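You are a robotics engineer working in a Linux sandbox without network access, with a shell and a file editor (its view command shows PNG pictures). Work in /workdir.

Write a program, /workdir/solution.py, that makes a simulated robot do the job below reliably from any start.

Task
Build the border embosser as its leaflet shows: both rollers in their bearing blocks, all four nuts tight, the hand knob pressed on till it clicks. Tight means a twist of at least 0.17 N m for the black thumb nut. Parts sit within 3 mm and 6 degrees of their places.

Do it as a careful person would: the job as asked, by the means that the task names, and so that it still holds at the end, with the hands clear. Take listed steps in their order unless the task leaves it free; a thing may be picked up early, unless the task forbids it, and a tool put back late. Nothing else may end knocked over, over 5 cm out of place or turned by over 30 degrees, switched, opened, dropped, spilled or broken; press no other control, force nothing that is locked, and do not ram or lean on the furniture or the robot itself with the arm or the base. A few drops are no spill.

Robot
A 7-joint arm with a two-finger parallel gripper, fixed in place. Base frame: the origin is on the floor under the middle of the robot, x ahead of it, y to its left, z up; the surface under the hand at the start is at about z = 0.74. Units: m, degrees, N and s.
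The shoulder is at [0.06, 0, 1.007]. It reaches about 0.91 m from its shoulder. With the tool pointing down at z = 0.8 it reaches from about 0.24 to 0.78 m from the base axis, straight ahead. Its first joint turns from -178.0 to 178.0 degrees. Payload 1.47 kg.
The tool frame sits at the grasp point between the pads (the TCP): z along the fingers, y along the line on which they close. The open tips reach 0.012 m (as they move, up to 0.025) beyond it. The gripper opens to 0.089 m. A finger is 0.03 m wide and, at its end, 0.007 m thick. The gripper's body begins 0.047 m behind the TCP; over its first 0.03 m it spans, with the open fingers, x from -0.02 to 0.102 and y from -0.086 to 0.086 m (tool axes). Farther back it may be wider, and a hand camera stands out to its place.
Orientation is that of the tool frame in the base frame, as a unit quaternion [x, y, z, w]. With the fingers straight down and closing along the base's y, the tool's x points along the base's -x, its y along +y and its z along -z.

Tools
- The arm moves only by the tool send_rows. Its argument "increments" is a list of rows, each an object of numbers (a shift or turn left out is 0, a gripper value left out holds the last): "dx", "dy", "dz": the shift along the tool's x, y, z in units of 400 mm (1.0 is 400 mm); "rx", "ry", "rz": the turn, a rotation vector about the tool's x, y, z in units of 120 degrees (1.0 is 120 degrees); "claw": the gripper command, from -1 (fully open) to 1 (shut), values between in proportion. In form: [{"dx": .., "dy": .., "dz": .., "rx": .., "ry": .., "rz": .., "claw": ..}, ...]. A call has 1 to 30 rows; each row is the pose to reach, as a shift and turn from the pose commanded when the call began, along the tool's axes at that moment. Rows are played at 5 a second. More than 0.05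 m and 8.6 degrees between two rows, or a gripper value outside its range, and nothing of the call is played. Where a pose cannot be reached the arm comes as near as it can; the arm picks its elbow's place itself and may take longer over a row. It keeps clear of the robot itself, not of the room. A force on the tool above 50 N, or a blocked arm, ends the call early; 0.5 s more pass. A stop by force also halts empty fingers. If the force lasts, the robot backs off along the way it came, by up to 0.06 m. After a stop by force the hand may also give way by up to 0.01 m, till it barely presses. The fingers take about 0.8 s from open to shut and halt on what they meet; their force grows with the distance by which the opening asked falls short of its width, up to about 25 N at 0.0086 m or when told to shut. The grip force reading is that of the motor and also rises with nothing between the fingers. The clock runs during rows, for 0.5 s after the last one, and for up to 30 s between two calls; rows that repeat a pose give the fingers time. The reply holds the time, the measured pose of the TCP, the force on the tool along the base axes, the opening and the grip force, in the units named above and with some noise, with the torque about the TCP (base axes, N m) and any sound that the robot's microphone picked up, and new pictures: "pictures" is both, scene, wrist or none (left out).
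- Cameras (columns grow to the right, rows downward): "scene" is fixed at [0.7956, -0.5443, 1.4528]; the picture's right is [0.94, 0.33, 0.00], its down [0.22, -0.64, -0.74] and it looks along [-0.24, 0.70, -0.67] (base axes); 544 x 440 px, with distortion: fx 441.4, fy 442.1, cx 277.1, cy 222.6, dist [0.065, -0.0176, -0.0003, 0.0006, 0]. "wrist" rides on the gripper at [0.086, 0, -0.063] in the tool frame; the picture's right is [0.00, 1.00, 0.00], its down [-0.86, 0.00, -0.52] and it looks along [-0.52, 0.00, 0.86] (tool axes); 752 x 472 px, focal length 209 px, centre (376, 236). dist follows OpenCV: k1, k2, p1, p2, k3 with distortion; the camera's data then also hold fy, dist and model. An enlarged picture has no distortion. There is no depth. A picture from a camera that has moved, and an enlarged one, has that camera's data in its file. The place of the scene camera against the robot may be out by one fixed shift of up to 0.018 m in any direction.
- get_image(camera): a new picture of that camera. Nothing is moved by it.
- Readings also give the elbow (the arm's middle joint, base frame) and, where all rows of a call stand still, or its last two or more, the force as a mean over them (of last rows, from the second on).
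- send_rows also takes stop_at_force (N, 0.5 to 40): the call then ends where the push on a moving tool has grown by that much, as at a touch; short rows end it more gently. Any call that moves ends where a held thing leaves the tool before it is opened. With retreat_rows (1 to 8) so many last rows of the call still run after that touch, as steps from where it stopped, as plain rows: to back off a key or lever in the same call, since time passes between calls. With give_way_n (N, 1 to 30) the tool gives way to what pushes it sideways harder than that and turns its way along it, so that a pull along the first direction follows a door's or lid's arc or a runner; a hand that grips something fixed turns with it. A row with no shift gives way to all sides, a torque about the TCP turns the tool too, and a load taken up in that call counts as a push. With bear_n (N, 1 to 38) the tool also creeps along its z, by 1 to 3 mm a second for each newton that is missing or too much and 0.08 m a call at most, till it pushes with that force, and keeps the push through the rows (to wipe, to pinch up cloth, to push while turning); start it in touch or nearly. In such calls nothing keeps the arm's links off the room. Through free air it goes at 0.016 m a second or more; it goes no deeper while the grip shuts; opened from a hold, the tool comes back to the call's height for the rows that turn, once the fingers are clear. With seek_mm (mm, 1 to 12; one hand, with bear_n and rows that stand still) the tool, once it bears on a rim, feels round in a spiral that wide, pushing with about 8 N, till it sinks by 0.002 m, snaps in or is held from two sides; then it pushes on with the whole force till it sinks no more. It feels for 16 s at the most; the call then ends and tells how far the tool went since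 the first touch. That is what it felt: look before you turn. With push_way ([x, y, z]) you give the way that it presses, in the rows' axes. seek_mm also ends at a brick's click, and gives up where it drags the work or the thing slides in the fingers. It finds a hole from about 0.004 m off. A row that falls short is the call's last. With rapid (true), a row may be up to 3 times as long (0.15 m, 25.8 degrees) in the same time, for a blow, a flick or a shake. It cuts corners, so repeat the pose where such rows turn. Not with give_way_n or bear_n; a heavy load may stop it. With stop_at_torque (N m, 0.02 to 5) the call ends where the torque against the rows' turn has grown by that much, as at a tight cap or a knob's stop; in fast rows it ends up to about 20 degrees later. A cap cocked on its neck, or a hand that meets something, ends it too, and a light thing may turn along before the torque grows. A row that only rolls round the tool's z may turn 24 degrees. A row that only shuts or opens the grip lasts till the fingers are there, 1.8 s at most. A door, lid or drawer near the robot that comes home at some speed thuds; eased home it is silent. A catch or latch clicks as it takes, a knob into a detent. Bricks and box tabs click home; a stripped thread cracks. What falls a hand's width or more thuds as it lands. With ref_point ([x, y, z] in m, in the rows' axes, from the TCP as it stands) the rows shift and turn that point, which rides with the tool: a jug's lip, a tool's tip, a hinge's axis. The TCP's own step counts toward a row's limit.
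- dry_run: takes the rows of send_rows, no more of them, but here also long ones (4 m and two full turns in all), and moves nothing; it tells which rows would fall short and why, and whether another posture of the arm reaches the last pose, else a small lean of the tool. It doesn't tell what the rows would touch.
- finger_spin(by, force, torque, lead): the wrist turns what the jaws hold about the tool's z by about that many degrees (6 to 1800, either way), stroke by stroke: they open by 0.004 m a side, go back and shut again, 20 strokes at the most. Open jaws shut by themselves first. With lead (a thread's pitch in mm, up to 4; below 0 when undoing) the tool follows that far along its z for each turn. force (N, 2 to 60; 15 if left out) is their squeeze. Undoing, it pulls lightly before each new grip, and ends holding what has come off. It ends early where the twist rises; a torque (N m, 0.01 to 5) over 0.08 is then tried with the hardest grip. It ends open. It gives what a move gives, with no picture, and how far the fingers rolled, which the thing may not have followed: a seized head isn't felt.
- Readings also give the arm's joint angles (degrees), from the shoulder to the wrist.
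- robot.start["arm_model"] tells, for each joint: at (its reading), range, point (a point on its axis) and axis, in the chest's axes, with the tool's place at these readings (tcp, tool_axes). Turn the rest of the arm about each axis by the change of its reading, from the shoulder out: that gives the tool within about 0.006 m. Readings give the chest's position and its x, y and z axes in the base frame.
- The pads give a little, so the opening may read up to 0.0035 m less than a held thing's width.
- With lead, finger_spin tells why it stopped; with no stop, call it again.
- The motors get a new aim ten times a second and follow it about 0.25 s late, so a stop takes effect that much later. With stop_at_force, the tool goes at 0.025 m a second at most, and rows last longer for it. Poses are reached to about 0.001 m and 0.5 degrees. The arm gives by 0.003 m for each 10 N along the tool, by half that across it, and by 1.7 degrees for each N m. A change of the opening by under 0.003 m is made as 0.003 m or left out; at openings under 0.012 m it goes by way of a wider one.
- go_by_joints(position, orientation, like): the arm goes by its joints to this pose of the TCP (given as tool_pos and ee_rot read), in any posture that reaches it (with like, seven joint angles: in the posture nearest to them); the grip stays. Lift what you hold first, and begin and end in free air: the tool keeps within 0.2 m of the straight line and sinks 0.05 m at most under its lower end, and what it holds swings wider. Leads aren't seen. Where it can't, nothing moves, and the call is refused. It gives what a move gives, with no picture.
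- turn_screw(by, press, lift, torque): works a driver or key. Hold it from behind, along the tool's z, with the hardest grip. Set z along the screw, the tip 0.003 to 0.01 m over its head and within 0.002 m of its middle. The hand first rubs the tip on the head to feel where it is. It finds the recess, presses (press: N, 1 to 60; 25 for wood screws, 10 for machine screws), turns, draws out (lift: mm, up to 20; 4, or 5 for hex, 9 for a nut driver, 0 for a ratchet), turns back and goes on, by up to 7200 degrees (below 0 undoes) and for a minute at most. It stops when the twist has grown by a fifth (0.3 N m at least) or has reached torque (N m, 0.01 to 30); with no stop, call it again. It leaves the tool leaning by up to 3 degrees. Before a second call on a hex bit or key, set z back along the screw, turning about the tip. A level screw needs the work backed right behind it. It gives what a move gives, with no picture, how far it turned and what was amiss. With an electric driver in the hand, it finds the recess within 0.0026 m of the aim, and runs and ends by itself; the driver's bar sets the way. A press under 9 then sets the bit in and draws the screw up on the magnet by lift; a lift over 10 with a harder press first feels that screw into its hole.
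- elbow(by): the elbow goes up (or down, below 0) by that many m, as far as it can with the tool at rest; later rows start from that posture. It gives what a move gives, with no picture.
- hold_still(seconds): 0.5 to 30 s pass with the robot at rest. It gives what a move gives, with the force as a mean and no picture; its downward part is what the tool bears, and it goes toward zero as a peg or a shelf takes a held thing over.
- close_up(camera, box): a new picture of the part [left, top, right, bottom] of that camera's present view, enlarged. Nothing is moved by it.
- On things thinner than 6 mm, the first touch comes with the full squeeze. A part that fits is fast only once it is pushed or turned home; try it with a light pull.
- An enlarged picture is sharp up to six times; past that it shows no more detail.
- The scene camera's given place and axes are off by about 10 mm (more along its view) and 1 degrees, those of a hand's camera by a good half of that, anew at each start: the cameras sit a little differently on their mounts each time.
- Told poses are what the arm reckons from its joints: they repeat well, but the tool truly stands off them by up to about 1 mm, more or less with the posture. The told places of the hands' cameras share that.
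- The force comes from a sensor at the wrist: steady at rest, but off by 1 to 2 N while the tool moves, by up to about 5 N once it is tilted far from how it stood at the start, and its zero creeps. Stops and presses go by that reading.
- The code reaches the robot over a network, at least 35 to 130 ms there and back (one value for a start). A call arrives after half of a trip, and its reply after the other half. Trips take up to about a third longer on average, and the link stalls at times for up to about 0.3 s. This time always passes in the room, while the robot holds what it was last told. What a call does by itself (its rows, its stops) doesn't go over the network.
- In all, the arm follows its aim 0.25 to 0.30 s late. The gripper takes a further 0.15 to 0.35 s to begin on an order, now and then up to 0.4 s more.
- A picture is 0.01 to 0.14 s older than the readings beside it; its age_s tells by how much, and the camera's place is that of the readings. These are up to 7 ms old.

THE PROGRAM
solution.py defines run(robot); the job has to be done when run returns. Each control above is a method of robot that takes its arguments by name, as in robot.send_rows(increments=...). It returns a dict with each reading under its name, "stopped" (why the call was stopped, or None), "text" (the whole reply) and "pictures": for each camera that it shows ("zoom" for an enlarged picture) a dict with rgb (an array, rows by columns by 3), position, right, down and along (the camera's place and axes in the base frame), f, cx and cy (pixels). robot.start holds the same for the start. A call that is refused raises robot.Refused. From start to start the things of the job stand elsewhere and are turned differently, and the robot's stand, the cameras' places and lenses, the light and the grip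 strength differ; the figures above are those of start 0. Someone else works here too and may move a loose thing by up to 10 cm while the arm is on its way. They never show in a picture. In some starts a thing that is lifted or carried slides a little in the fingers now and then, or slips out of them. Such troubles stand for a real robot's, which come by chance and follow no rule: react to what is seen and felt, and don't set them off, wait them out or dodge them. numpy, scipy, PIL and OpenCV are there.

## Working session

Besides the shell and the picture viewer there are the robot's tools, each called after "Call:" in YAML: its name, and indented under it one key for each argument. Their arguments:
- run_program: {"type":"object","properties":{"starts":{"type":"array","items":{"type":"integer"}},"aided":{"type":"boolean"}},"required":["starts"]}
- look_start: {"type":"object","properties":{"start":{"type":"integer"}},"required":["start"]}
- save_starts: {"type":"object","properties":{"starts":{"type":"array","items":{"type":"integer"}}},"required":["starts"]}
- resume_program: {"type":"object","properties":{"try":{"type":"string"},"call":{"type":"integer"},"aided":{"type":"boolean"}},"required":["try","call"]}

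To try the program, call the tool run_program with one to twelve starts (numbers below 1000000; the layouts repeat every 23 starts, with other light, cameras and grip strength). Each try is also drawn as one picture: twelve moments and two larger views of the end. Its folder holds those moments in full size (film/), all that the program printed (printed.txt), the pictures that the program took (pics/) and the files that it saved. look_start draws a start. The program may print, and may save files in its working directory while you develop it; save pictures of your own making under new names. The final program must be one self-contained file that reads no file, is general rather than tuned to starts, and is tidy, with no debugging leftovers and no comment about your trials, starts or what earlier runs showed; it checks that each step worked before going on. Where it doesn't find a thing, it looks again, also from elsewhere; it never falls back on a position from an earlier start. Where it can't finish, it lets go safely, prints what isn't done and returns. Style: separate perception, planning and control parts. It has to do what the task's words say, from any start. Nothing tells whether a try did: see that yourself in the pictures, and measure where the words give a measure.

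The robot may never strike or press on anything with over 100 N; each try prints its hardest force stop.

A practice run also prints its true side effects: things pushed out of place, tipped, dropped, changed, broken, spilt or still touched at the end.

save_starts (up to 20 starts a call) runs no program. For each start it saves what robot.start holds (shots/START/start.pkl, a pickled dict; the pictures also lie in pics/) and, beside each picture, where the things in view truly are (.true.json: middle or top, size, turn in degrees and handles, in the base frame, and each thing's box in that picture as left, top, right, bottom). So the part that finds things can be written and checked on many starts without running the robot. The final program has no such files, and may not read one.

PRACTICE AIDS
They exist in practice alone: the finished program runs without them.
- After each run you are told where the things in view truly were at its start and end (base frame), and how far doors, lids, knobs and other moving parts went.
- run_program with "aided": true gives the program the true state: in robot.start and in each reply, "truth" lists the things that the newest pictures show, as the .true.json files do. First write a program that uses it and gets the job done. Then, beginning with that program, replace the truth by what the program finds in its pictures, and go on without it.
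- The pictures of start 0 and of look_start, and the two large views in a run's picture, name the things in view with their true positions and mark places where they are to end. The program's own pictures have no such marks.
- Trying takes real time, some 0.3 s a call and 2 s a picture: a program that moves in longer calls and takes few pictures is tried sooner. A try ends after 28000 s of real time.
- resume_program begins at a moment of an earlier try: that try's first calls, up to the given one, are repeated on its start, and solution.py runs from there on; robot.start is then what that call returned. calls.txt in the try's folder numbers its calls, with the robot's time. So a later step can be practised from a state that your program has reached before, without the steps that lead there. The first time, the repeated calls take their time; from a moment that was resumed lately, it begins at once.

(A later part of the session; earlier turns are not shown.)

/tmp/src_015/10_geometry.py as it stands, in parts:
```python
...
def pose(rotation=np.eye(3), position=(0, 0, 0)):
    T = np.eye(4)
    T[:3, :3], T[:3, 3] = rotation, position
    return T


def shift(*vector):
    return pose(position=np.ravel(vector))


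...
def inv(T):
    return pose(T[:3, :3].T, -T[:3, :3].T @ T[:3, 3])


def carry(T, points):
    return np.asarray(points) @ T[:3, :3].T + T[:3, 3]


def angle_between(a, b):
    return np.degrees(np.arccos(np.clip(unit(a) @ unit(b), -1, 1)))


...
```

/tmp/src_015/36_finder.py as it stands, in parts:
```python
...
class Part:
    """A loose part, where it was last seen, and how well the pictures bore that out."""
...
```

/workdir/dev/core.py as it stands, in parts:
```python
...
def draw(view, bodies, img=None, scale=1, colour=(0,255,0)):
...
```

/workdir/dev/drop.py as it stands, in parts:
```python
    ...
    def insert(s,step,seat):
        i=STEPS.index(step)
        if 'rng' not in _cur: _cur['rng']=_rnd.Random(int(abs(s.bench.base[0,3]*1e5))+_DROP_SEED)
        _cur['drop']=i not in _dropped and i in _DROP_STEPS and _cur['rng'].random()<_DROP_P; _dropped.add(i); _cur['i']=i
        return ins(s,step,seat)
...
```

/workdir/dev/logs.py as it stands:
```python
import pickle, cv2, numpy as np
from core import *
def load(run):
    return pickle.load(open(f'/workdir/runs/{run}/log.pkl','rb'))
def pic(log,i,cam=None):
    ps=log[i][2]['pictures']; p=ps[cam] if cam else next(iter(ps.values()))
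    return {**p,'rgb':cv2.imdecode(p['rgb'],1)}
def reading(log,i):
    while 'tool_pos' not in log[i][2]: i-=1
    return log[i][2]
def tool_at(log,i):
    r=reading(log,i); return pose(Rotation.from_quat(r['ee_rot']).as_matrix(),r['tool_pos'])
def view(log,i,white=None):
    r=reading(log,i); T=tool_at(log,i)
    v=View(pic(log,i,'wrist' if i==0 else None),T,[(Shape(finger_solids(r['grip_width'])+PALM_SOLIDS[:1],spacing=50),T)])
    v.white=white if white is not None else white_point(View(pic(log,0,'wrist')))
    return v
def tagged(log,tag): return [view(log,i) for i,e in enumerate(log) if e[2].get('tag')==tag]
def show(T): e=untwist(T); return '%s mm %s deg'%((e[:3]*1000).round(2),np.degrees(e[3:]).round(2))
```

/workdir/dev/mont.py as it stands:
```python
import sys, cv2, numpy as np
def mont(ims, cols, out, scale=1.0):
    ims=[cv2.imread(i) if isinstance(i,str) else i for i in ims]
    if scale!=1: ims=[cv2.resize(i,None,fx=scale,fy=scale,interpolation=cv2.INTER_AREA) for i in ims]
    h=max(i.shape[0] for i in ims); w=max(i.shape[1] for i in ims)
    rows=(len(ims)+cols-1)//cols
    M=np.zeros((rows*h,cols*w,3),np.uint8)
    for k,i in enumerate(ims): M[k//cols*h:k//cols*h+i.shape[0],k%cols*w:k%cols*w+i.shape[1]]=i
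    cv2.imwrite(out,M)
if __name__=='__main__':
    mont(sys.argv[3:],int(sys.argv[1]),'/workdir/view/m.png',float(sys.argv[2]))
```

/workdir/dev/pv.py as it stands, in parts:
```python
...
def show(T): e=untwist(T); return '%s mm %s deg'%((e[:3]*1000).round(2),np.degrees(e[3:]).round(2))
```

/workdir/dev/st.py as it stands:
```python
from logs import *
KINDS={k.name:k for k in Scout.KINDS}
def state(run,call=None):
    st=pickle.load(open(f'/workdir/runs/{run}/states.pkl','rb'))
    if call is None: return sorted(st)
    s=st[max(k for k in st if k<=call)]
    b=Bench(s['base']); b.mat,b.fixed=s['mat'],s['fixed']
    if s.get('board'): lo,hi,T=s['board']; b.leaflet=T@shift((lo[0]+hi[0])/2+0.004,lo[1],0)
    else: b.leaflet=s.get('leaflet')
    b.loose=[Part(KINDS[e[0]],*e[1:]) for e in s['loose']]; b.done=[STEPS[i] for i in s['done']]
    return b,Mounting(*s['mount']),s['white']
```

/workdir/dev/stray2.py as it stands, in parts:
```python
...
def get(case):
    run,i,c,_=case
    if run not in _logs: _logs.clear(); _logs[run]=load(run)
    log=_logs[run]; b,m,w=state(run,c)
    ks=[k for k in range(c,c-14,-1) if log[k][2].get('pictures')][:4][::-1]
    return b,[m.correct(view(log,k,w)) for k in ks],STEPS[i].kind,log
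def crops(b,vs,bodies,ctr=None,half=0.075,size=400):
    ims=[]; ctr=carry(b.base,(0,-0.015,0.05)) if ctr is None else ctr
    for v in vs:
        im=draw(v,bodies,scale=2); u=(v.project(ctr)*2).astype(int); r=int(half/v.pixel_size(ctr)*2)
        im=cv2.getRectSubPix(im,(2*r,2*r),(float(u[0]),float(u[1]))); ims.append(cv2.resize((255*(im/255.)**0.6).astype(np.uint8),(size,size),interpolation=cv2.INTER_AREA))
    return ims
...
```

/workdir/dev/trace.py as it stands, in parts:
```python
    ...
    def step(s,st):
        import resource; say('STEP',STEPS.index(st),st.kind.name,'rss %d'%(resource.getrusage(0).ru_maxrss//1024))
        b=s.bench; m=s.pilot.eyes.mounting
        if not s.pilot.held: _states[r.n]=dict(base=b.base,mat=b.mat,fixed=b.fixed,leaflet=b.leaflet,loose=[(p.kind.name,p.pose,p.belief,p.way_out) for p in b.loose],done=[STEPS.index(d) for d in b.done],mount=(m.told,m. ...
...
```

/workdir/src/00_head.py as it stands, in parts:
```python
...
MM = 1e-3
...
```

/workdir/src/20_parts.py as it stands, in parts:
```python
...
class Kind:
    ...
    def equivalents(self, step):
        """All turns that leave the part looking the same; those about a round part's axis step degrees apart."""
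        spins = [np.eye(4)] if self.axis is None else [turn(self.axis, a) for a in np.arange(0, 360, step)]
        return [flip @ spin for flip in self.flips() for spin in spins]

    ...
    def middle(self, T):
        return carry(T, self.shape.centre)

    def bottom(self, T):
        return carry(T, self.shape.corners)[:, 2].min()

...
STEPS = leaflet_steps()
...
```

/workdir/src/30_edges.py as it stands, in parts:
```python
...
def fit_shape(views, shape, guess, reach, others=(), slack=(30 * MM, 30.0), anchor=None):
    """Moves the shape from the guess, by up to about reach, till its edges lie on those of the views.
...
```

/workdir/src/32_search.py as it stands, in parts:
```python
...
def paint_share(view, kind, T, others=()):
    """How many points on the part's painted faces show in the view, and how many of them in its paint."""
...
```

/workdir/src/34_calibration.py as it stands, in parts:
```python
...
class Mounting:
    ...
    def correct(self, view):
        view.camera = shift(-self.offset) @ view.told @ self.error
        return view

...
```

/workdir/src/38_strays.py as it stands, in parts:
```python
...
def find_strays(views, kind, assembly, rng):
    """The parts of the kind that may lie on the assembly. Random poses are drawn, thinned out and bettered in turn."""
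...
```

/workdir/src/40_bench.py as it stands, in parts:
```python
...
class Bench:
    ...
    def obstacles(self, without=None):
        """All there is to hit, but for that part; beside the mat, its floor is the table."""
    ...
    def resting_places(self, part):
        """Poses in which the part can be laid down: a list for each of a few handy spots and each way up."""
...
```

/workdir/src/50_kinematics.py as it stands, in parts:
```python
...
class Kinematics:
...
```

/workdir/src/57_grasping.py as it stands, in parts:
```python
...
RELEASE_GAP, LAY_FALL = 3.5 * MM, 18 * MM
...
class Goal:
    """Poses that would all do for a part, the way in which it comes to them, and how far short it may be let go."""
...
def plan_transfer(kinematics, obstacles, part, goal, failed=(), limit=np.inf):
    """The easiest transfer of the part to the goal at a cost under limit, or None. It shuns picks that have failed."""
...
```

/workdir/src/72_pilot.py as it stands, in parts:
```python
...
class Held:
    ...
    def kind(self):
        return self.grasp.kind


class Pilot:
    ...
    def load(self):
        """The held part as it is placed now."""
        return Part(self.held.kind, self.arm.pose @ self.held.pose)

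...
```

View /workdir/view/a.png

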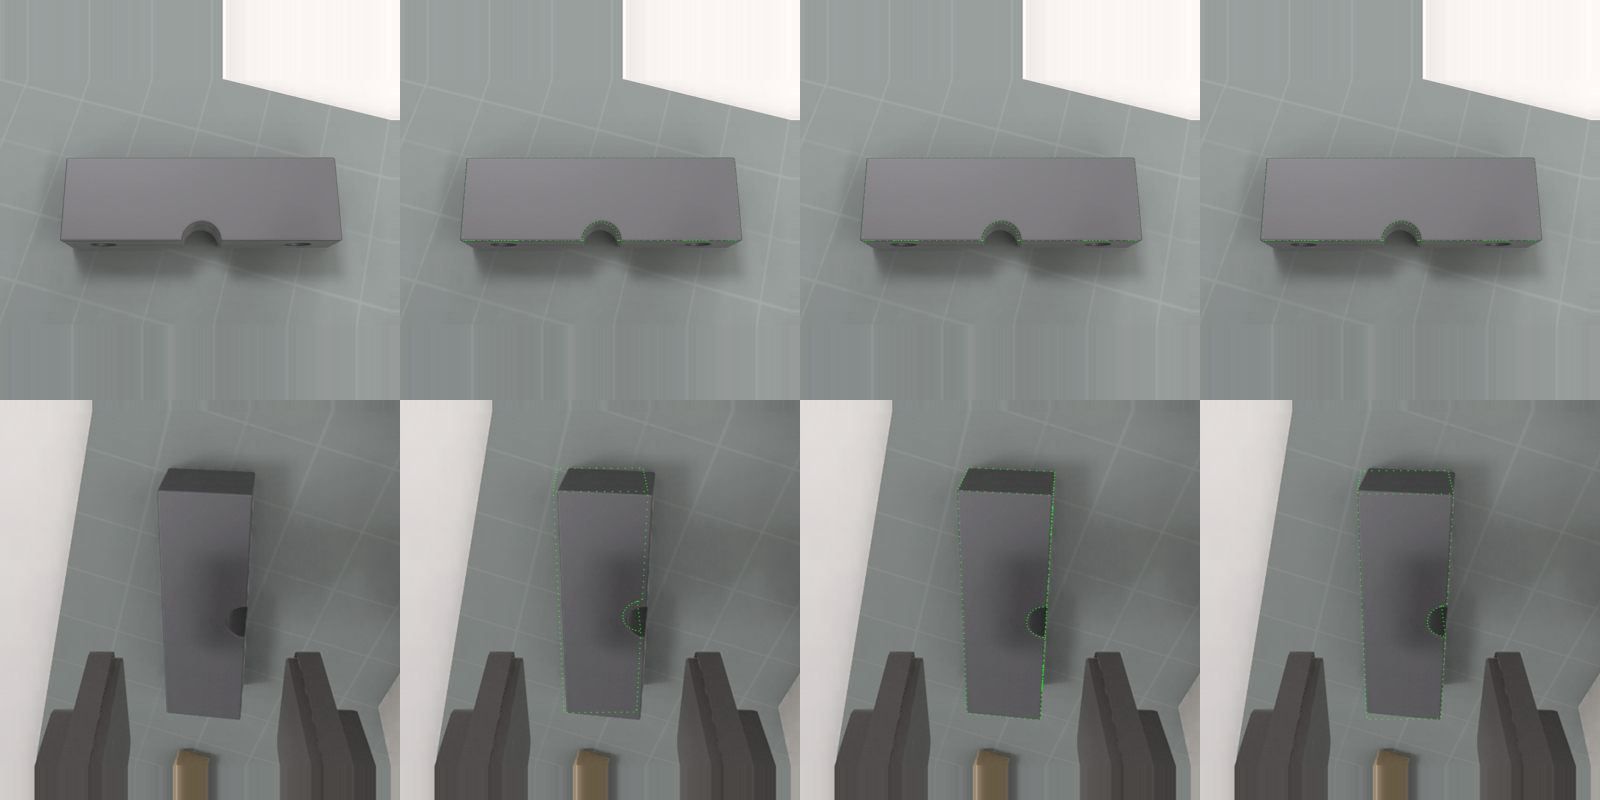

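```bash
cd /workdir && cat dev/t9.py; cat > /tmp/d.py <<'E'
import sys,time; sys.path.insert(0,'/workdir/dev')
from st import *
run='029_start20'; log=load(run); K=Kinematics(log[0][2])
b,m,w=state(run,93); part=next(p for p in b.loose if p.kind.name.startswith('black')); step=STEPS[1]; B=b.base; kind=part.kind
print([(p.kind.name[:5],(carry(inv(B),p.middle)*1000).round()[:2].tolist()) for p in b.loose])
goal=Goal([B@step.seat@E for E in kind.equivalents(15)],B[:3,:3]@step.way,step.fall,B[:3,:3]@step.lead_in)
O=b.obstacles(part); t=plan_transfer(K,O,part,goal); print('direct',t and t.cost, kind.bottom(part.pose)-b.mat_level)
for dz in (-1,-.3,.3,1):
    t=plan_transfer(K,O,Part(kind,shift(0,0,dz*MM)@part.pose),goal); print(dz,t and t.cost)
for poses in b.resting_places(part):
    t0=time.time()
    on=[plan_transfer(K,O,Part(kind,T),goal) for T in poses]
    t=plan_transfer(K,O,part,Goal([T@E for T in poses for E in kind.equivalents(30)],-Z,LAY_FALL))
    print((carry(inv(B),kind.middle(poses[0]))*1000).round(),poses[0][2,:3].round(),[x and round(x.cost) for x in on],'to it',t and round(t.cost),'%.0fs'%(time.time()-t0))
E
python3 /tmp/d.py
```

```text
"""Monte Carlo: a nut or spacer lying somewhere on / about the assembly"""
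from st import *
import time,sys,collections
rng=np.random.default_rng(int(sys.argv[1])); N=int(sys.argv[2])
runs=['022_start%d'%s for s in range(23,31)]
tally=collections.Counter()
for n in range(N):
    r=runs[rng.integers(len(runs))]; st=pickle.load(open(f'/workdir/runs/{r}/states.pkl','rb')); K=Kinematics(next(v['start'] for v in st.values() if v['start']))
    want=rng.choice([9,10,11,12,14,15,16,17]); c=next(k for k in sorted(st) if len(st[k]['done'])==want); b,m,w=state(r,c)
    step=STEPS[want]; kind=step.kind; part=b.loose_of(kind)[0]; obs=b.obstacles(part); B=b.base
    asm=[p.body for p in b.assembly]
    for _ in range(2000):
        zone=rng.choice(['feed','back','front','side','near'],p=[.3,.2,.15,.1,.25])
        x,y,z={'feed':(rng.uniform(-26,26),rng.uniform(-62,-15),39),'back':(rng.uniform(-52,52),rng.uniform(15,43),0),'front':(rng.uniform(-80,80),rng.uniform(-80,-40),0),'side':(rng.choice([-1,1])*rng.uniform(70,82),rng.uniform(-40,40),0),'near':(rng.uniform(-115,115),rng.uniform(-110,120),-14)}[zone]
        ri=rng.integers(len(kind.rests)); T=kind.resting(kind.rests[ri],rng.uniform(0,360),carry(B,np.array([x,y,z+.2])*MM)); part.pose=T
        if room_at(part.points,asm).min()>-0.1*MM and kind.shape.distance(carry(inv(T),obs.points)).min()>-.1*MM and not(zone=='front' and abs(x)<45 and y>-64): break
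    goal=Goal([B@step.seat@E for E in kind.equivalents(15)],B[:3,:3]@step.way,step.fall,B[:3,:3]@step.lead_in)
    t0=time.time(); obs=b.obstacles(part)
    if (t:=plan_transfer(K,obs,part,goal)): res='direct %.0f'%t.cost
    elif can_be_lifted(K,obs,part): res='lift'
    else:
        o=plan_nudge(K,obs,part,lambda p:b.within_mat(p)>=min(b.within_mat(part.middle),0.03))
        res='NONE' if not o else '%s %s lean %.0f'%('drag' if o.drags else 'push',(B[:3,:3].T@o.offset*1000).round()[:2],angle_between(o.start[:3,2],-Z))
    tally[zone,res.split()[0]]+=1
    print(r,want,kind.name,zone,'rest',ri,round(x),round(y),res,'%.0fs'%(time.time()-t0),flush=True)
print(sorted(tally.items()))
[('white', [-270.0, -73.0]), ('white', [-293.0, 22.0]), ('thumb', [261.0, -77.0]), ('thumb', [396.0, -167.0]), ('thumb', [232.0, -210.0]), ('hand ', [70.0, -173.0]), ('bridg', [-249.0, -207.0]), ('rubbe', [260.0, 47.0]), ('blue ', [-111.0, -119.0]), ('blue ', [-201.0, 18.0]), ('feed ', [-70.0, -173.0]), ('space', [343.0, -65.0]), ('space', [289.0, -200.0]), ('gold ', [269.0, -23.0]), ('space', [217.0, -118.0]), ('thumb', [179.0, -215.0]), ('space', [447.0, -114.0]), ('black', [-345.0, -87.0])]
direct None -1.220135104063047e-13
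-1 None
-0.3 None
0.3 None
1 None
[-345.  -87.   -2.] [-0.  0.  1.] [16, 17, 18, 17, 16, 15] to it None 1s
[-345.  -87.   -6.] [1. 0. 0.] [None, None, None, None, None, None, None, None, None, None, None, None] to it 32 9s
[-345.  -87.   -2.] [ 0.  0. -1.] [None, None, None, None, None, None] to it 101 1s
[ 150. -144.   -3.] [-0.  0.  1.] [18, 18, 16, 15, 16, 17] to it None 1s
[ 150. -144.   -7.] [1. 0. 0.] [None, None, None, None, None, None, None, None, None, None, None, None] to it 33 9s
[ 150. -144.   -3.] [ 0.  0. -1.] [None, None, None, None, None, None] to it 101 1s
[-195.  -73.   -2.] [-0.  0.  1.] [17, 18, 18, 17, 15, 15] to it None 1s
[-195.  -73.   -6.] [1. 0. 0.] [None, None, None, None, None, None, None, None, None, None, None, None] to it 33 10s
[-195.  -73.   -2.] [ 0.  0. -1.] [None, None, None, None, None, None] to it 102 1s
```

```bash
cd /workdir && cat dev/t6.py; for s in 13 15; do bash dev/brief.sh 029_start$s | grep -v "stock: turned\|seat None" | cut -c1-170 | tail -62; done
```

```text
"""Monte Carlo: displace / drop the next part, see whether a plan exists"""
from st import *
import time,sys,collections
rng=np.random.default_rng(int(sys.argv[1])); N=int(sys.argv[2])
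runs=['014_start3','014_start4','014_start6']+['015_start%d'%s for s in (0,1,2,7,8,9)]
class Stop(Exception): pass
starts={}
for r in runs:
    st=pickle.load(open(f'/workdir/runs/{r}/states.pkl','rb')); starts[r]=next(v['start'] for v in st.values() if v['start'])
tally=collections.Counter()
for n in range(N):
    r=runs[rng.integers(len(runs))]; calls=state(r); b,m,w=state(r,calls[rng.integers(len(calls))])
    K=Kinematics(starts[r]); step=STEPS[len(b.done)]; kind=step.kind
    if not b.loose_of(kind): continue
    part=b.loose_of(kind)[rng.integers(len(b.loose_of(kind)))]; obs=b.obstacles(part)
    for _ in range(200):
        d=rng.uniform(0.0,0.1); a=rng.uniform(0,360); place=part.middle+d*carry(turn(Z,a),X)
        ri=0 if rng.random()<0.5 else rng.integers(len(kind.rests))
        if kind is BRIDGE: ri=0
        place[2]=b.mat_level if b.within_mat(place)>-0.005 else b.table_level
        T=kind.resting(kind.rests[ri],rng.uniform(0,360),place); q=Part(kind,T)
        room=kind.shape.distance(carry(inv(T),obs.points)).min()
        if room>0 and b.on_table(q.points).all(): break
    part.pose=T
    job=Job.__new__(Job); job.pilot=type('P',(),dict(bench=b,kinematics=K,arm=None))(); job.fitter=Fitter(job.pilot,None)
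    def take(p,g,t): p.pose=t.end; raise Stop('shift')
    def nudge(p):
        li=min(b.within_mat(p.middle),0.03); o=plan_nudge(K,b.obstacles(p),p,lambda x:b.within_mat(x)>=li)
        raise Stop('nudge %.0f'%(gap(*o)[0]*1000) if o else 'NONE')
    job.fitter.take,job.fitter.nudge=take,nudge
    B=b.base; goal=Goal([B@step.seat@E for E in kind.equivalents(15)],B[:3,:3]@step.way,step.fall,B[:3,:3]@step.lead_in)
    t0=time.time(); res='direct'
    where=(carry(inv(B),part.middle)[:2]*1000).round()
    for k in range(4):
        if job.plans([part],goal): break
        try: job.shift_over(part,goal)
        except Stop as e: res=str(e) if k==0 else res+'+'+str(e)
        if not res.endswith('shift'): break
    tally[res.split()[0]]+=1
    if res not in('direct','shift') or time.time()-t0>60: print(r,len(b.done),kind.name,'rest',ri,where,'r %.2f room %.0f'%(np.hypot(*place[:2]),room*1000),res,'%.0fs'%(time.time()-t0),flush=True)
print(tally)
s11  772 1556 !! strays [(0.8, [-45.0, -27.0, 45.0], 0)]
s11  772 1556 stock [('space', 0.73, [183.0, -82.0, -10.0], 0), ('space', 0.0, [-103.0, -8.0, -8.0], 0), ('space', 0.0, [144.0, 60.0, -10.0], 90), ('space', 0.0, [77.0, 8
s11  784 1576 !! strays [(0.83, [-45.0, -27.0, 45.0], 0)]
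s11  784 1576 stock [('space', 0.74, [182.0, -82.0, -8.0], 0), ('space', 0.0, [-122.0, -5.0, -8.0], 90), ('space', 0.0, [-140.0, -4.0, -15.0], 90), ('space', 0.0, [56.0, 
s11  788 1587 stock [('space', 0.76, [179.0, -83.0, -6.0], 0), ('space', 0.39, [200.0, -76.0, -14.0], 90), ('space', 0.0, [-87.0, 41.0, -10.0], 90), ('space', 0.0, [-119.
s11  792 1593 stock [('space', 0.0, [119.0, -26.0, -8.0], 90), ('space', 0.0, [136.0, -32.0, -12.0], 0), ('space', 0.0, [148.0, -45.0, -6.0], 90)]
s11  796 1599 stock []
s11  800 1604 stock []
s11  804 1610 stock []
s11  809 1619 stock [('space', 0.67, [182.0, -82.0, -8.0], 0), ('space', 0.0, [-100.0, -35.0, -11.0], 0), ('space', 0.0, [-114.0, -35.0, -10.0], 90)]
s11  814 1626 stock [('space', 0.66, [182.0, -82.0, -8.0], 0)]
s11  818 1632 stock []
s11  822 1639 stock []
s11  826 1644 stock []
s11  830 1650 stock []
s11  835 1661 stock []
s11  839 1666 stock [('space', 0.71, [192.0, -84.0, 0.0], 90)]
s11  843 1671 stock []
s11  843 1671 !! nudge spacer
s11  843 1671 !! nudge plan None
s11  843 1671 !! carry_out Setback the spacer could not be taken as it lay
s11  855 1718 !! strays [(0.84, [-45.0, -27.0, 45.0], 0)]
s11  855 1718 stock [('space', 0.73, [183.0, -82.0, -9.0], 0), ('space', 0.0, [-101.0, -10.0, -16.0], 0), ('space', 0.0, [78.0, 84.0, -14.0], 0), ('space', 0.0, [140.0, 5
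s11  867 1739 !! strays [(0.83, [-45.0, -27.0, 45.0], 0)]
s11  867 1739 stock [('space', 0.72, [182.0, -82.0, -8.0], 0), ('space', 0.0, [-125.0, -5.0, -8.0], 90), ('space', 0.0, [123.0, 52.0, -11.0], 106), ('space', 0.23, [-45.0
s11  871 1750 stock [('space', 0.76, [179.0, -83.0, -6.0], 0), ('space', 0.0, [-86.0, 40.0, -10.0], 90), ('space', 0.0, [-120.0, 67.0, -10.0], 90), ('space', 0.0, [-86.0,
s11  875 1756 stock [('space', 0.0, [124.0, -23.0, -16.0], 90), ('space', 0.0, [134.0, -32.0, -13.0], 16)]
s11  879 1762 stock []
s11  883 1767 stock []
s11  887 1773 stock []
s11  892 1782 stock [('space', 0.67, [182.0, -82.0, -8.0], 0), ('space', 0.0, [-102.0, -35.0, -11.0], 0), ('space', 0.0, [3.0, 48.0, -10.0], 90)]
s11  897 1789 stock [('space', 0.66, [182.0, -81.0, -8.0], 0)]
s11  901 1795 stock []
s11  905 1802 stock []
s11  910 1808 stock []
s11  915 1815 stock []
s11  920 1826 stock []
s11  924 1831 stock [('space', 0.71, [191.0, -84.0, -1.0], 90)]
s11  928 1836 stock []
s11  928 1836 !! nudge spacer
s11  928 1836 !! nudge plan None
s11  928 1836 !! carry_out Setback the spacer could not be taken as it lay
s11  940 1883 !! strays [(0.83, [-45.0, -27.0, 45.0], 0)]
s11  940 1883 stock [('space', 0.7, [183.0, -82.0, -9.0], 0), ('space', 0.0, [-102.0, -6.0, -7.0], 0), ('space', 0.0, [81.0, 84.0, -15.0], 11), ('space', 0.0, [74.0, 72.0
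s11  952 1904 !! strays [(0.82, [-45.0, -27.0, 45.0], 0)]
s11  952 1904 stock [('space', 0.72, [182.0, -82.0, -8.0], 0), ('space', 0.0, [-124.0, -2.0, -15.0], 90), ('space', 0.0, [-138.0, -2.0, -19.0], 90), ('space', 0.0, [123.0
s11  956 1915 stock [('space', 0.76, [182.0, -81.0, -10.0], 0), ('space', 0.0, [-87.0, 39.0, -10.0], 90), ('space', 0.0, [-119.0, 63.0, -10.0], 90), ('space', 0.0, [-87.0
s11  960 1921 stock [('space', 0.0, [131.0, -31.0, -11.0], 90)]
s11  964 1927 stock []
s11  968 1932 stock []
s11  972 1938 stock []
s11  977 1946 stock [('space', 0.66, [182.0, -82.0, -8.0], 0), ('space', 0.0, [-100.0, -35.0, -11.0], 0), ('space', 0.0, [-114.0, -35.0, -10.0], 90)]
s11  983 1954 stock [('space', 0.65, [182.0, -81.0, -8.0], 0)]
s11  987 1960 stock []
s11  991 1967 stock []
s11  995 1972 stock []
s11  999 1978 stock []
s11 1004 1988 stock []
s11 1009 1995 stock [('space', 0.71, [186.0, -82.0, -6.0], 90), ('space', 0.76, [178.0, -80.0, -15.0], 18)]
s11 1009 1995 !! nudge spacer
s11 1009 1995 !! nudge plan None
s11 1009 1995 !! carry_out Setback the spacer could not be taken as it lay
s12  485 900 look_again ('0.95', '[-0.8 0.2 3.2] [ 0. 0. -0.]')
s12  491 912 stop: None | heard thud F [-0.4 -0.18 0.15] w 0.0238
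s12  493 915 !! travel Setback the spacer slipped out of the fingers
s12  509 933 !! strays []
s12  509 933 stock [('space', 0.7, [126.0, -50.0, -6.0], 0), ('space', 0.0, [70.0, 65.0, -13.0], 0), ('space', 0.0, [2.0, 94.0, -13.0], 90)]
s14  561 1020 !! travel Setback the thumb nut slipped out of the fingers
s14  577 1045 !! strays [(0.68, [2.0, -50.0, 48.0], 0)]
s14  577 1045 stock [('thumb', 0.73, [272.0, -172.0, -6.0], 0), ('thumb', 0.28, [67.0, -155.0, 7.0], 101), ('thumb', 0.2, [-314.0, -161.0, 7.0], 49), ('thumb', 0.16, [38.
s15  621 1309 stop: None | heard thud F [-0.65 -0.3 0.27] w 0.0324
s15  623 1312 !! travel Setback the thumb nut slipped out of the fingers
s15  639 1335 !! strays []
s15  639 1335 stock [('thumb', 0.77, [392.0, -144.0, -5.0], 0), ('thumb', 0.71, [102.0, 11.0, -12.0], 10), ('thumb', 0.58, [100.0, 5.0, 11.0], 37), ('thumb', 0.35, [-188.
s16  679 1577 look_again ('0.89', '[0.1 0.5 4. ] [0. 0. 0.]')
s17  714 1800 !! nudge thumb nut
s17  714 1800 !! nudge plan (True, array([ 17., -10., 0.]), 15)
s17  721 1826 !! carry_out Setback the thumb nut could not be taken as it lay
s17  733 1843 !! strays []
s17  733 1843 stock [('thumb', 0.6, [104.0, 13.0, -11.0], 13), ('thumb', 0.0, [-98.0, -1.0, -7.0], 90), ('thumb', 0.0, [-110.0, -44.0, -6.0], 90), ('thumb', 0.0, [-86.0, 
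s17  733 1843 take [104. 13. -11.] cost 59 lean 4/10 roll 48/-1 [-7. 0. 35.]
s17  735 1858 look_again ('0.88', '[-1.9 1.9 21. ] [103.1 130.8 -0. ]')
s17  735 1858 !! take Setback no good hold on the thumb nut
s17  735 1858 take [105. 13. -5.] cost 74 lean 60/30 roll -101/-18 [ 13. 0. -12.]
s17  742 1902 lay_down [-320. -39. -3.]
s17  747 1915 take [-315. -45. -3.] cost 59 lean 50/40 roll -19/102 [-17. 0. 19.]
s17  759 1944 !! travel Setback the thumb nut slipped out of the fingers
s17  777 1969 !! strays [(0.69, [4.0, -30.0, 47.0], 0)]
s17  777 1969 stock [('thumb', 0.12, [-317.0, -181.0, -10.0], 49), ('thumb', 0.01, [160.0, 73.0, -2.0], 49), ('thumb', 0.0, [-162.0, 100.0, -11.0], 49), ('thumb', 0.0, [4
s17  777 1969 !! nudge thumb nut
s17  777 1969 !! nudge plan (True, array([-10., 0., 0.]), 0)
s17  784 2014 !! carry_out Setback the thumb nut could not be taken as it lay
s17  800 2035 !! strays [(0.68, [-3.0, -38.0, 47.0], 0)]
s17  800 2035 stock [('thumb', 0.01, [159.0, 66.0, -4.0], 80), ('thumb', 0.0, [128.0, 63.0, 0.0], 49), ('thumb', 0.0, [-123.0, 12.0, -14.0], 79), ('thumb', 0.58, [-3.0, -
s17  802 2057 look_again None
s17  802 2057 !! take Setback the thumb nut is not where it was
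s17  818 2078 !! strays [(0.67, [-3.0, -38.0, 47.0], 0)]
s17  818 2078 stock [('thumb', 0.05, [-148.0, 110.0, -0.0], 49), ('thumb', 0.01, [132.0, 66.0, 0.0], 35), ('thumb', 0.0, [-134.0, -5.0, -6.0], 41), ('thumb', 0.49, [-3.0,
s17  830 2104 !! strays [(0.63, [-4.0, -38.0, 47.0], 0)]
s17  830 2104 stock [('thumb', 0.01, [159.0, 64.0, 1.0], 49), ('thumb', 0.0, [138.0, 56.0, -6.0], 49), ('thumb', 0.0, [-134.0, -9.0, -8.0], 41), ('thumb', 0.46, [-4.0, -3
s17  834 2119 stock [('thumb', 0.1, [-97.0, -167.0, -7.0], 49), ('thumb', 0.06, [-85.0, 2.0, 5.0], 78), ('thumb', 0.0, [-94.0, 16.0, -9.0], 49), ('thumb', 0.0, [88.0, -5.
s17  838 2126 stock [('thumb', 0.48, [294.0, 332.0, -17.0], 67), ('thumb', 0.29, [288.0, 253.0, -0.0], 90), ('thumb', 0.2, [273.0, 194.0, -19.0], 67), ('thumb', 0.12, [-2
s17  842 2135 stock [('thumb', 0.03, [4.0, 72.0, -7.0], 154), ('thumb', 0.0, [-14.0, 54.0, -7.0], 35), ('thumb', 0.0, [98.0, -33.0, -3.0], 90)]
s17  846 2144 stock [('thumb', 0.14, [153.0, 141.0, -3.0], 49), ('thumb', 0.0, [-10.0, 50.0, -12.0], 180), ('thumb', 0.0, [11.0, 46.0, -9.0], 49)]
s17  850 2152 stock [('thumb', 0.16, [57.0, -181.0, -7.0], 49), ('thumb', 0.0, [0.0, 55.0, -7.0], 90)]
s17  854 2161 stock [('thumb', 0.17, [83.0, -184.0, 0.0], 90), ('thumb', 0.17, [80.0, -162.0, -11.0], 34), ('thumb', 0.13, [23.0, -86.0, -8.0], 56), ('thumb', 0.12, [-9.0
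s17  858 2169 stock [('thumb', 0.49, [50.0, 46.0, -0.0], 72), ('thumb', 0.29, [-71.0, 47.0, 3.0], 49)]
s17  862 2178 stock [('thumb', 0.57, [317.0, 325.0, -14.0], 167), ('thumb', 0.55, [311.0, 316.0, 4.0], 38), ('thumb', 0.25, [252.0, 231.0, -4.0], 90), ('thumb', 0.08, [25
s17  862 2178 !! nudge thumb nut
s17  862 2178 !! nudge plan None
s17  862 2178 !! carry_out Setback the thumb nut could not be taken as it lay
s17  870 2192 stock [('thumb', 0.21, [282.0, 293.0, -7.0], 19), ('thumb', 0.09, [290.0, 35.0, 3.0], 90)]
s17  874 2198 stock [('thumb', 0.54, [310.0, 314.0, 6.0], 40), ('thumb', 0.34, [316.0, 324.0, -14.0], 64), ('thumb', 0.04, [262.0, 175.0, 4.0], 90), ('thumb', 0.04, [259.
s17  874 2198 !! nudge thumb nut
s17  874 2198 !! nudge plan None
s17  874 2198 !! carry_out Setback the thumb nut could not be taken as it lay
s17  882 2213 stock [('thumb', 0.22, [278.0, 272.0, 2.0], 90), ('thumb', 0.17, [280.0, 280.0, -12.0], 49), ('thumb', 0.08, [273.0, 354.0, -1.0], 90)]
s17  886 2220 stock [('thumb', 0.36, [319.0, 321.0, -7.0], 39), ('thumb', 0.14, [254.0, 231.0, -2.0], 90), ('thumb', 0.07, [257.0, 200.0, 2.0], 90), ('thumb', 0.06, [263.
s17  890 2230 stock []
s17  894 2236 stock [('thumb', 0.14, [172.0, 142.0, -2.0], 49), ('thumb', 0.13, [151.0, 145.0, -9.0], 56), ('thumb', 0.0, [15.0, 46.0, -9.0], 49), ('thumb', 0.0, [-9.0, 4
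s17  898 2243 stock [('thumb', 0.52, [296.0, 334.0, -19.0], 68), ('thumb', 0.34, [292.0, 255.0, -3.0], 90), ('thumb', 0.25, [252.0, 236.0, -4.0], 90), ('thumb', 0.14, [-2
s17  898 2243 !! nudge thumb nut
s17  898 2243 !! nudge plan None
s17  898 2243 !! carry_out Setback the thumb nut could not be taken as it lay
```

```bash
cd /workdir && cat > /tmp/c.py <<'E'
import sys; sys.path.insert(0,'/workdir/dev')
from stray2 import *
from mont import mont
run='029_start15'; log=load(run); ims=[]
b,vs,kind,log=get((run,17,800,''))
out=find_strays(vs,kind,b.assembly,np.random.default_rng(1)); part=max(out,key=lambda p:p.belief); print(part.belief,carry(inv(b.base),part.middle))
o=[p.body for p in b.assembly]
ims+=crops(b,vs,[part.body],part.middle,.05)
b,m,w=state(run,802); v=m.correct(view(log,802,w))
fit=fit_shape([v],kind.shape,part.pose,3.5*MM,o,(3*MM,6)); print(fit.support,fit.share,paint_share(v,kind,fit.pose,o),show(inv(part.pose)@fit.pose))
ims+=crops(b,[v],[],part.middle,.03)+crops(b,[v],[part.body],part.middle,.03)+crops(b,[v],[(kind.shape,fit.pose)],part.middle,.03)
for u in vs:
    fit=fit_shape([u],kind.shape,part.pose,1*MM,o,(1*MM,1)); print(fit.support,fit.share,paint_share(u,kind,fit.pose,o))
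mont(ims,4,'/workdir/view/a.png',1)
E
python3 /tmp/c.py; grep "nudge\|strays\|look_again\|Setback\|take" runs/029_start13/trace.txt | sed -n '/^ *30[0-9] /,$p' | cut -c1-150 | head -42;  grep "nudge\|strays\|look_again N\|Setback" runs/029_start1[46]/trace.txt | cut -c14-150 | tail -62
```

```text
0.6828878277116797 [-0.0032 -0.038   0.047 ]
0.9321997340850932 0.22357723577235772 (23, np.int64(17)) [-0.02  0.47 -0.42] mm [-3.    3.16 -0.08] deg
0.7167532483526937 0.9762845849802372 (150, np.int64(150))
0.7750104956591116 0.9761904761904762 (150, np.int64(150))
0.7893954849652101 0.5853658536585366 (70, np.int64(68))
0.7833580536316371 0.3805668016194332 (40, np.int64(37))
 301    591    look_again ('0.94', '[-0.3  0.3  2. ] [ 0.  0. -0.]')
 309    606 !! travel Setback the spacer slipped out of the fingers
 325    624    !! strays [(0.81, [-44.0, -27.0, 45.0], 0)]
 325    624    !! nudge spacer
 325    624    !! nudge plan None
 325    624 !! carry_out Setback the spacer could not be taken as it lay
 341    673    !! strays [(0.8, [-44.0, -27.0, 46.0], 0)]
 341    673    !! nudge spacer
 341    673    !! nudge plan None
 341    673 !! carry_out Setback the spacer could not be taken as it lay
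 357    722    !! strays [(0.82, [-44.0, -27.0, 45.0], 0)]
 357    722    !! nudge spacer
 357    722    !! nudge plan None
 357    722 !! carry_out Setback the spacer could not be taken as it lay
 373    771    !! strays [(0.81, [-44.0, -27.0, 46.0], 0)]
 385    791    !! strays [(0.83, [-44.0, -27.0, 46.0], 0)]
 385    791    !! nudge spacer
 385    791    !! nudge plan None
 385    791 !! carry_out Setback the spacer could not be taken as it lay
 401    841    !! strays [(0.83, [-44.0, -27.0, 46.0], 0)]
 413    862    !! strays [(0.83, [-44.0, -27.0, 46.0], 0)]
 469    952    take [ 400. -167.  -12.] cost 0 lean 0/0 roll -1/-7 [ 0.  0. 28.]
 471    965    look_again ('0.94', '[0.  0.4 0.8] [0. 0. 0.]')
 491    990    take [244. -87.  -6.] cost 0 lean 0/0 roll -3/-2 [ 0.  0. 28.]
 493   1003    look_again ('0.94', '[-0.4 -0.5  0.7] [0. 0. 0.]')
 513   1027    take [178. -81. -12.] cost 53 lean 0/0 roll 59/-7 [11.  0. 33.]
 515   1038    look_again ('0.64', '[ 3.5 -7.5 11.3] [0. 0. 0.]')
 515   1038 !! take Setback no good hold on the spacer
 515   1038    !! nudge spacer
 515   1038    !! nudge plan None
 515   1038 !! carry_out Setback the spacer could not be taken as it lay
 539   1100    !! strays [(0.8, [-45.0, -27.0, 46.0], 0)]
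 588   1178    !! nudge spacer
 588   1178    !! nudge plan None
 588   1178 !! carry_out Setback the spacer could not be taken as it lay
 601   1226    !! strays [(0.84, [-45.0, -27.0, 45.0], 0)]
 613   1247    !! strays [(0.83, [-45.0, -27.0, 45.0], 0)]
 673   1343    !! nudge spacer
 673   1343    !! nudge plan None
 673   1343 !! carry_out Setback the spacer could not be taken as it lay
 685   1390    !! strays [(0.82, [-45.0, -27.0, 46.0], 0)]
 697   1411    !! strays [(0.85, [-45.0, -27.0, 45.0], 0)]
t16/trace.txt: 387    677    !! nudge spacer
t16/trace.txt: 387    677    !! nudge plan None
t16/trace.txt: 387    677 !! carry_out Setback the spacer could not be taken as it lay
t16/trace.txt: 399    720    !! strays []
t16/trace.txt: 399    720    !! nudge spacer
t16/trace.txt: 399    720    !! nudge plan (True, array([5., 9., 0.]), 0)
t16/trace.txt: 406    757 !! carry_out Setback the spacer could not be taken as it lay
t16/trace.txt: 418    774    !! strays []
t16/trace.txt: 418    774    !! nudge spacer
t16/trace.txt: 418    774    !! nudge plan (True, array([-10.,  17.,   0.]), 0)
t16/trace.txt: 425    815 !! carry_out Setback the spacer could not be taken as it lay
t16/trace.txt: 437    831    !! strays []
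t16/trace.txt: 437    831    !! nudge spacer
t16/trace.txt: 437    831    !! nudge plan (True, array([-17.,  10.,   0.]), 0)
t16/trace.txt: 444    869 !! carry_out Setback the spacer could not be taken as it lay
t16/trace.txt: 456    886    !! strays []
t16/trace.txt: 472    915    !! strays []
t16/trace.txt: 593   1164 !! travel Setback the thumb nut slipped out of the fingers
t16/trace.txt: 609   1190    !! strays [(0.71, [-14.0, -28.0, 50.0], 151)]
t16/trace.txt: 609   1190    !! nudge thumb nut
t16/trace.txt: 609   1190    !! nudge plan (True, array([ -0., -20.,   0.]), 0)
t16/trace.txt: 616   1233 !! carry_out Setback the thumb nut could not be taken as it lay
t16/trace.txt: 632   1257    !! strays [(0.74, [-14.0, -29.0, 50.0], 151)]
t16/trace.txt: 632   1257    !! nudge thumb nut
t16/trace.txt: 632   1257    !! nudge plan (True, array([ -0., -20.,   0.]), 0)
t16/trace.txt: 639   1301 !! carry_out Setback the thumb nut could not be taken as it lay
t16/trace.txt: 655   1324    !! strays [(0.76, [-14.0, -29.0, 50.0], 153)]
t16/trace.txt: 655   1324    !! nudge thumb nut
t16/trace.txt: 655   1324    !! nudge plan (True, array([-23., -39.,   0.]), 0)
t16/trace.txt: 662   1370 !! carry_out Setback the thumb nut could not be taken as it lay
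t16/trace.txt: 678   1397    !! strays [(0.7, [-14.0, -29.0, 50.0], 149), (0.38, [36.0, -42.0, 57.0], 78)]
t16/trace.txt: 691   1428    !! strays [(0.71, [-14.0, -29.0, 50.0], 149), (0.38, [36.0, -42.0, 56.0], 78)]
t16/trace.txt: 739   1690 !! travel Setback the thumb nut slipped out of the fingers
t16/trace.txt: 783   1791    !! strays [(0.73, [-14.0, -30.0, 50.0], 153)]
t16/trace.txt: 839   2070 !! travel Setback the thumb nut slipped out of the fingers
t16/trace.txt: 855   2094    !! strays [(0.75, [-13.0, -30.0, 50.0], 153), (0.74, [-24.0, 7.0, 111.0], 49)]
t16/trace.txt: 898   2345    look_again None
t16/trace.txt: 898   2345 !! take Setback the thumb nut is not where it was
t16/trace.txt: 937   2410    !! strays [(0.74, [-13.0, -29.0, 51.0], 154)]
t16/trace.txt: 973   2482    !! nudge thumb nut
t16/trace.txt: 973   2482    !! nudge plan (True, array([-10., -17.,   0.]), 0)
t16/trace.txt: 980   2529 !! carry_out Setback the thumb nut could not be taken as it lay
t16/trace.txt: 994   2548    !! strays [(0.73, [-14.0, -34.0, 51.0], 153)]
t16/trace.txt:1007   2576    !! strays [(0.74, [-14.0, -34.0, 51.0], 152)]
t16/trace.txt:1069   2712    !! nudge thumb nut
t16/trace.txt:1069   2712    !! nudge plan (True, array([-10., -17.,   0.]), 0)
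t16/trace.txt:1076   2757 !! carry_out Setback the thumb nut could not be taken as it lay
t16/trace.txt:1088   2773    !! strays [(0.78, [-13.0, -38.0, 51.0], 152)]
t16/trace.txt:1100   2799    !! strays [(0.76, [-14.0, -38.0, 51.0], 153)]
t16/trace.txt:1161   2928    !! nudge thumb nut
t16/trace.txt:1161   2928    !! nudge plan None
t16/trace.txt:1161   2928 !! carry_out Setback the thumb nut could not be taken as it lay
t16/trace.txt:1202   3004    !! strays [(0.76, [-13.0, -38.0, 51.0], 153)]
t16/trace.txt:1234   3066    !! nudge thumb nut
t16/trace.txt:1234   3066    !! nudge plan (True, array([-5., -9.,  0.]), 0)
t16/trace.txt:1241   3112 !! carry_out Setback the thumb nut could not be taken as it lay
t16/trace.txt:1255   3131    !! strays [(0.75, [-13.0, -39.0, 50.0], 153)]
t16/trace.txt:1269   3158    !! strays [(0.74, [-13.0, -38.0, 50.0], 153)]
t16/trace.txt:1343   3341 !! carry_out Setback no single grasp takes the thumb nut to its seat
t16/trace.txt:1415   3707 !! travel Setback the hand knob slipped out of the fingers
t16/trace.txt:1431   3728    !! strays []
t16/trace.txt:1433   3739 !! take Setback no good hold on the hand knob
```

View /workdir/view/a.png

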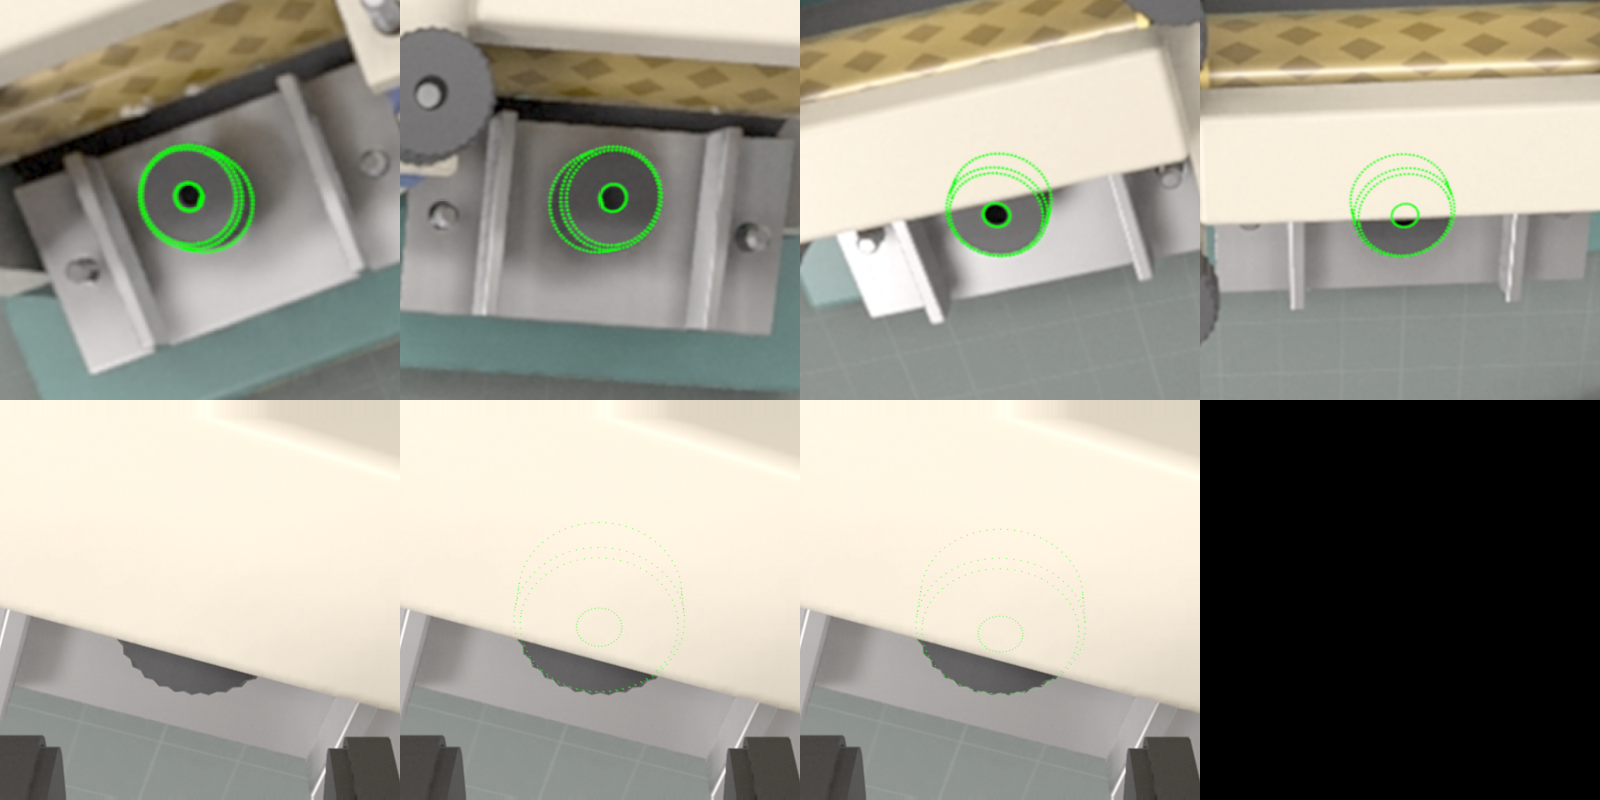

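```bash
cd /workdir && sed -n '/^ 4[0-9][0-9] .*stock \[/p' runs/029_start13/trace.txt | grep "0\.[5-9]" | cut -c1-210; tail -22 runs/029_start16/trace.txt | cut -c1-200; cat > /tmp/c.py <<'E'
import sys; sys.path.insert(0,'/workdir/dev')
from stray2 import *
from mont import mont
ims=[]
for run,c,c0,name in (('029_start13',515,513,'spacer'),('029_start16',1433,1433,'hand knob')):
    log=load(run); b,m,w=state(run,c0); v=m.correct(view(log,c,w))
    ps=[p for p in b.loose if p.kind.name==name]; print([((carry(inv(b.base),p.middle)*1000).round(),round(p.belief,2),round(angle_between(p.pose[:3,2],Z))) for p in ps])
    ims+=[cv2.resize(v.rgb[:,:,::-1],(640,400)),cv2.resize(draw(v,[p.body for p in ps]),(640,400))]
mont(ims,2,'/workdir/view/a.png',1)
E
python3 /tmp/c.py
```

```text
 401    841    stock [('space', 0.86, [245.0, -89.0, -7.0], 0), ('space', 0.85, [184.0, -82.0, -7.0], 0), ('space', 0.4, [233.0, -87.0, -6.0], 90), ('space', 0.43, [-44.0, -27.0, 46.0], 0)]
 413    862    stock [('space', 0.85, [245.0, -89.0, -7.0], 0), ('space', 0.84, [183.0, -82.0, -7.0], 0), ('space', 0.28, [232.0, -86.0, -6.0], 90), ('space', 0.27, [245.0, -90.0, 8.0], 122), ('space', 0.0, [-8
 417    872    stock [('space', 0.9, [246.0, -88.0, -9.0], 0), ('space', 0.89, [181.0, -82.0, -5.0], 0), ('space', 0.38, [201.0, -75.0, -12.0], 90), ('space', 0.34, [262.0, -84.0, -8.0], 77), ('space', 0.0, [-8
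 422    879    stock [('space', 0.89, [243.0, -87.0, -5.0], 0)]
 439    904    stock [('space', 0.83, [401.0, -168.0, -12.0], 0), ('space', 0.81, [244.0, -88.0, -6.0], 0), ('space', 0.79, [183.0, -82.0, -7.0], 0), ('space', 0.0, [-101.0, -35.0, -12.0], 0), ('space', 0.0, [-
 443    911    stock [('space', 0.86, [401.0, -167.0, -12.0], 0), ('space', 0.82, [244.0, -88.0, -6.0], 0), ('space', 0.77, [183.0, -81.0, -7.0], 0)]
 464    946    stock [('space', 0.84, [401.0, -166.0, -8.0], 0)]
 469    952    stock [('space', 0.82, [190.0, -83.0, -1.0], 90), ('space', 0.82, [400.0, -167.0, -12.0], 0), ('space', 0.81, [244.0, -88.0, -6.0], 0), ('space', 0.63, [179.0, -80.0, -11.0], 0)]
1431   3728    take [152. -64.  -4.] cost 58 lean 50/40 roll -18/67 [28.  0.  9.]
1433   3739    stock: turned hand knob 0.85 -> 0.86 1
1433   3739    look_again ('0.86', '[21.8 -0.3 -0.1] [  -0.  -173.5   47.9]')
1433   3739 !! take Setback no good hold on the hand knob
1433   3739 STEP 18 hand knob rss 832
1437   3765       base [ 0.3  0.2 -0.1] [ 0. -0. -0.] 0.82 z 760.5
1437   3765    seat None
1437   3765    take [152. -64.  -3.] cost 53 lean 20/70 roll -1/68 [-7.  0.  6.]
1439   3798    look_again ('0.88', '[-0.4 -0.   0.2] [-0. -0.  0.]')
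1443   3806    held w 45.6 [-0.3 -0.3  0.3]
1443   3806    lay_down [-322.  -38.    9.]
1447   3816    take [-315.  -31.    9.] cost 11 lean 0/0 roll 65/67 [19.  0. 15.]
1450   3823    look_again ('0.83', '[ 2.1 -2.7  0.8] [-0.  -0.  -0.1]')
1454   3830    held w 44.3 [-0.3 -0.3  0.2]
1458   3835       base [-0.4  0.   0.2] [ 0.2  0.  -0. ] 0.82 z 760.8
1458   3835    in hand [ 0.1 -0.1  1.2] [-0.  -0.6 -0.3] [-0.  -0.   1.1] 0.84
1463   3845    inserted [0.4 0.3 0.1] [-0.2 -0.  -0.2] [ 0.  -0.6  0.3] [ 11.9  26.4  11.4 105.5  -7.7  48.6  73.4]
1463   3845    knob before [72.2  0.3 54.6] False
1465   3847       stop: None | heard snap F [ 0.8 -1.6 -0.5] w 0.0443
1468   3850    knob after [71.8 -0.1 54.8] [-0.3  0.  -0.6]
1473   3855       base [-0.3  0.1 -0.2] [-0.1  0.1  0.1] 0.78 z 760.5
1473   3855    seat ('0.83', '[ 0.6 -0.1  1.4] [-0.   0.  -0.4]')
[(array([189., -84.,  -3.]), np.float64(0.82), 90), (array([178., -81., -12.]), np.float64(0.63), 0)]
[(array([152., -64.,  -3.]), np.float64(0.73), 90)]
```

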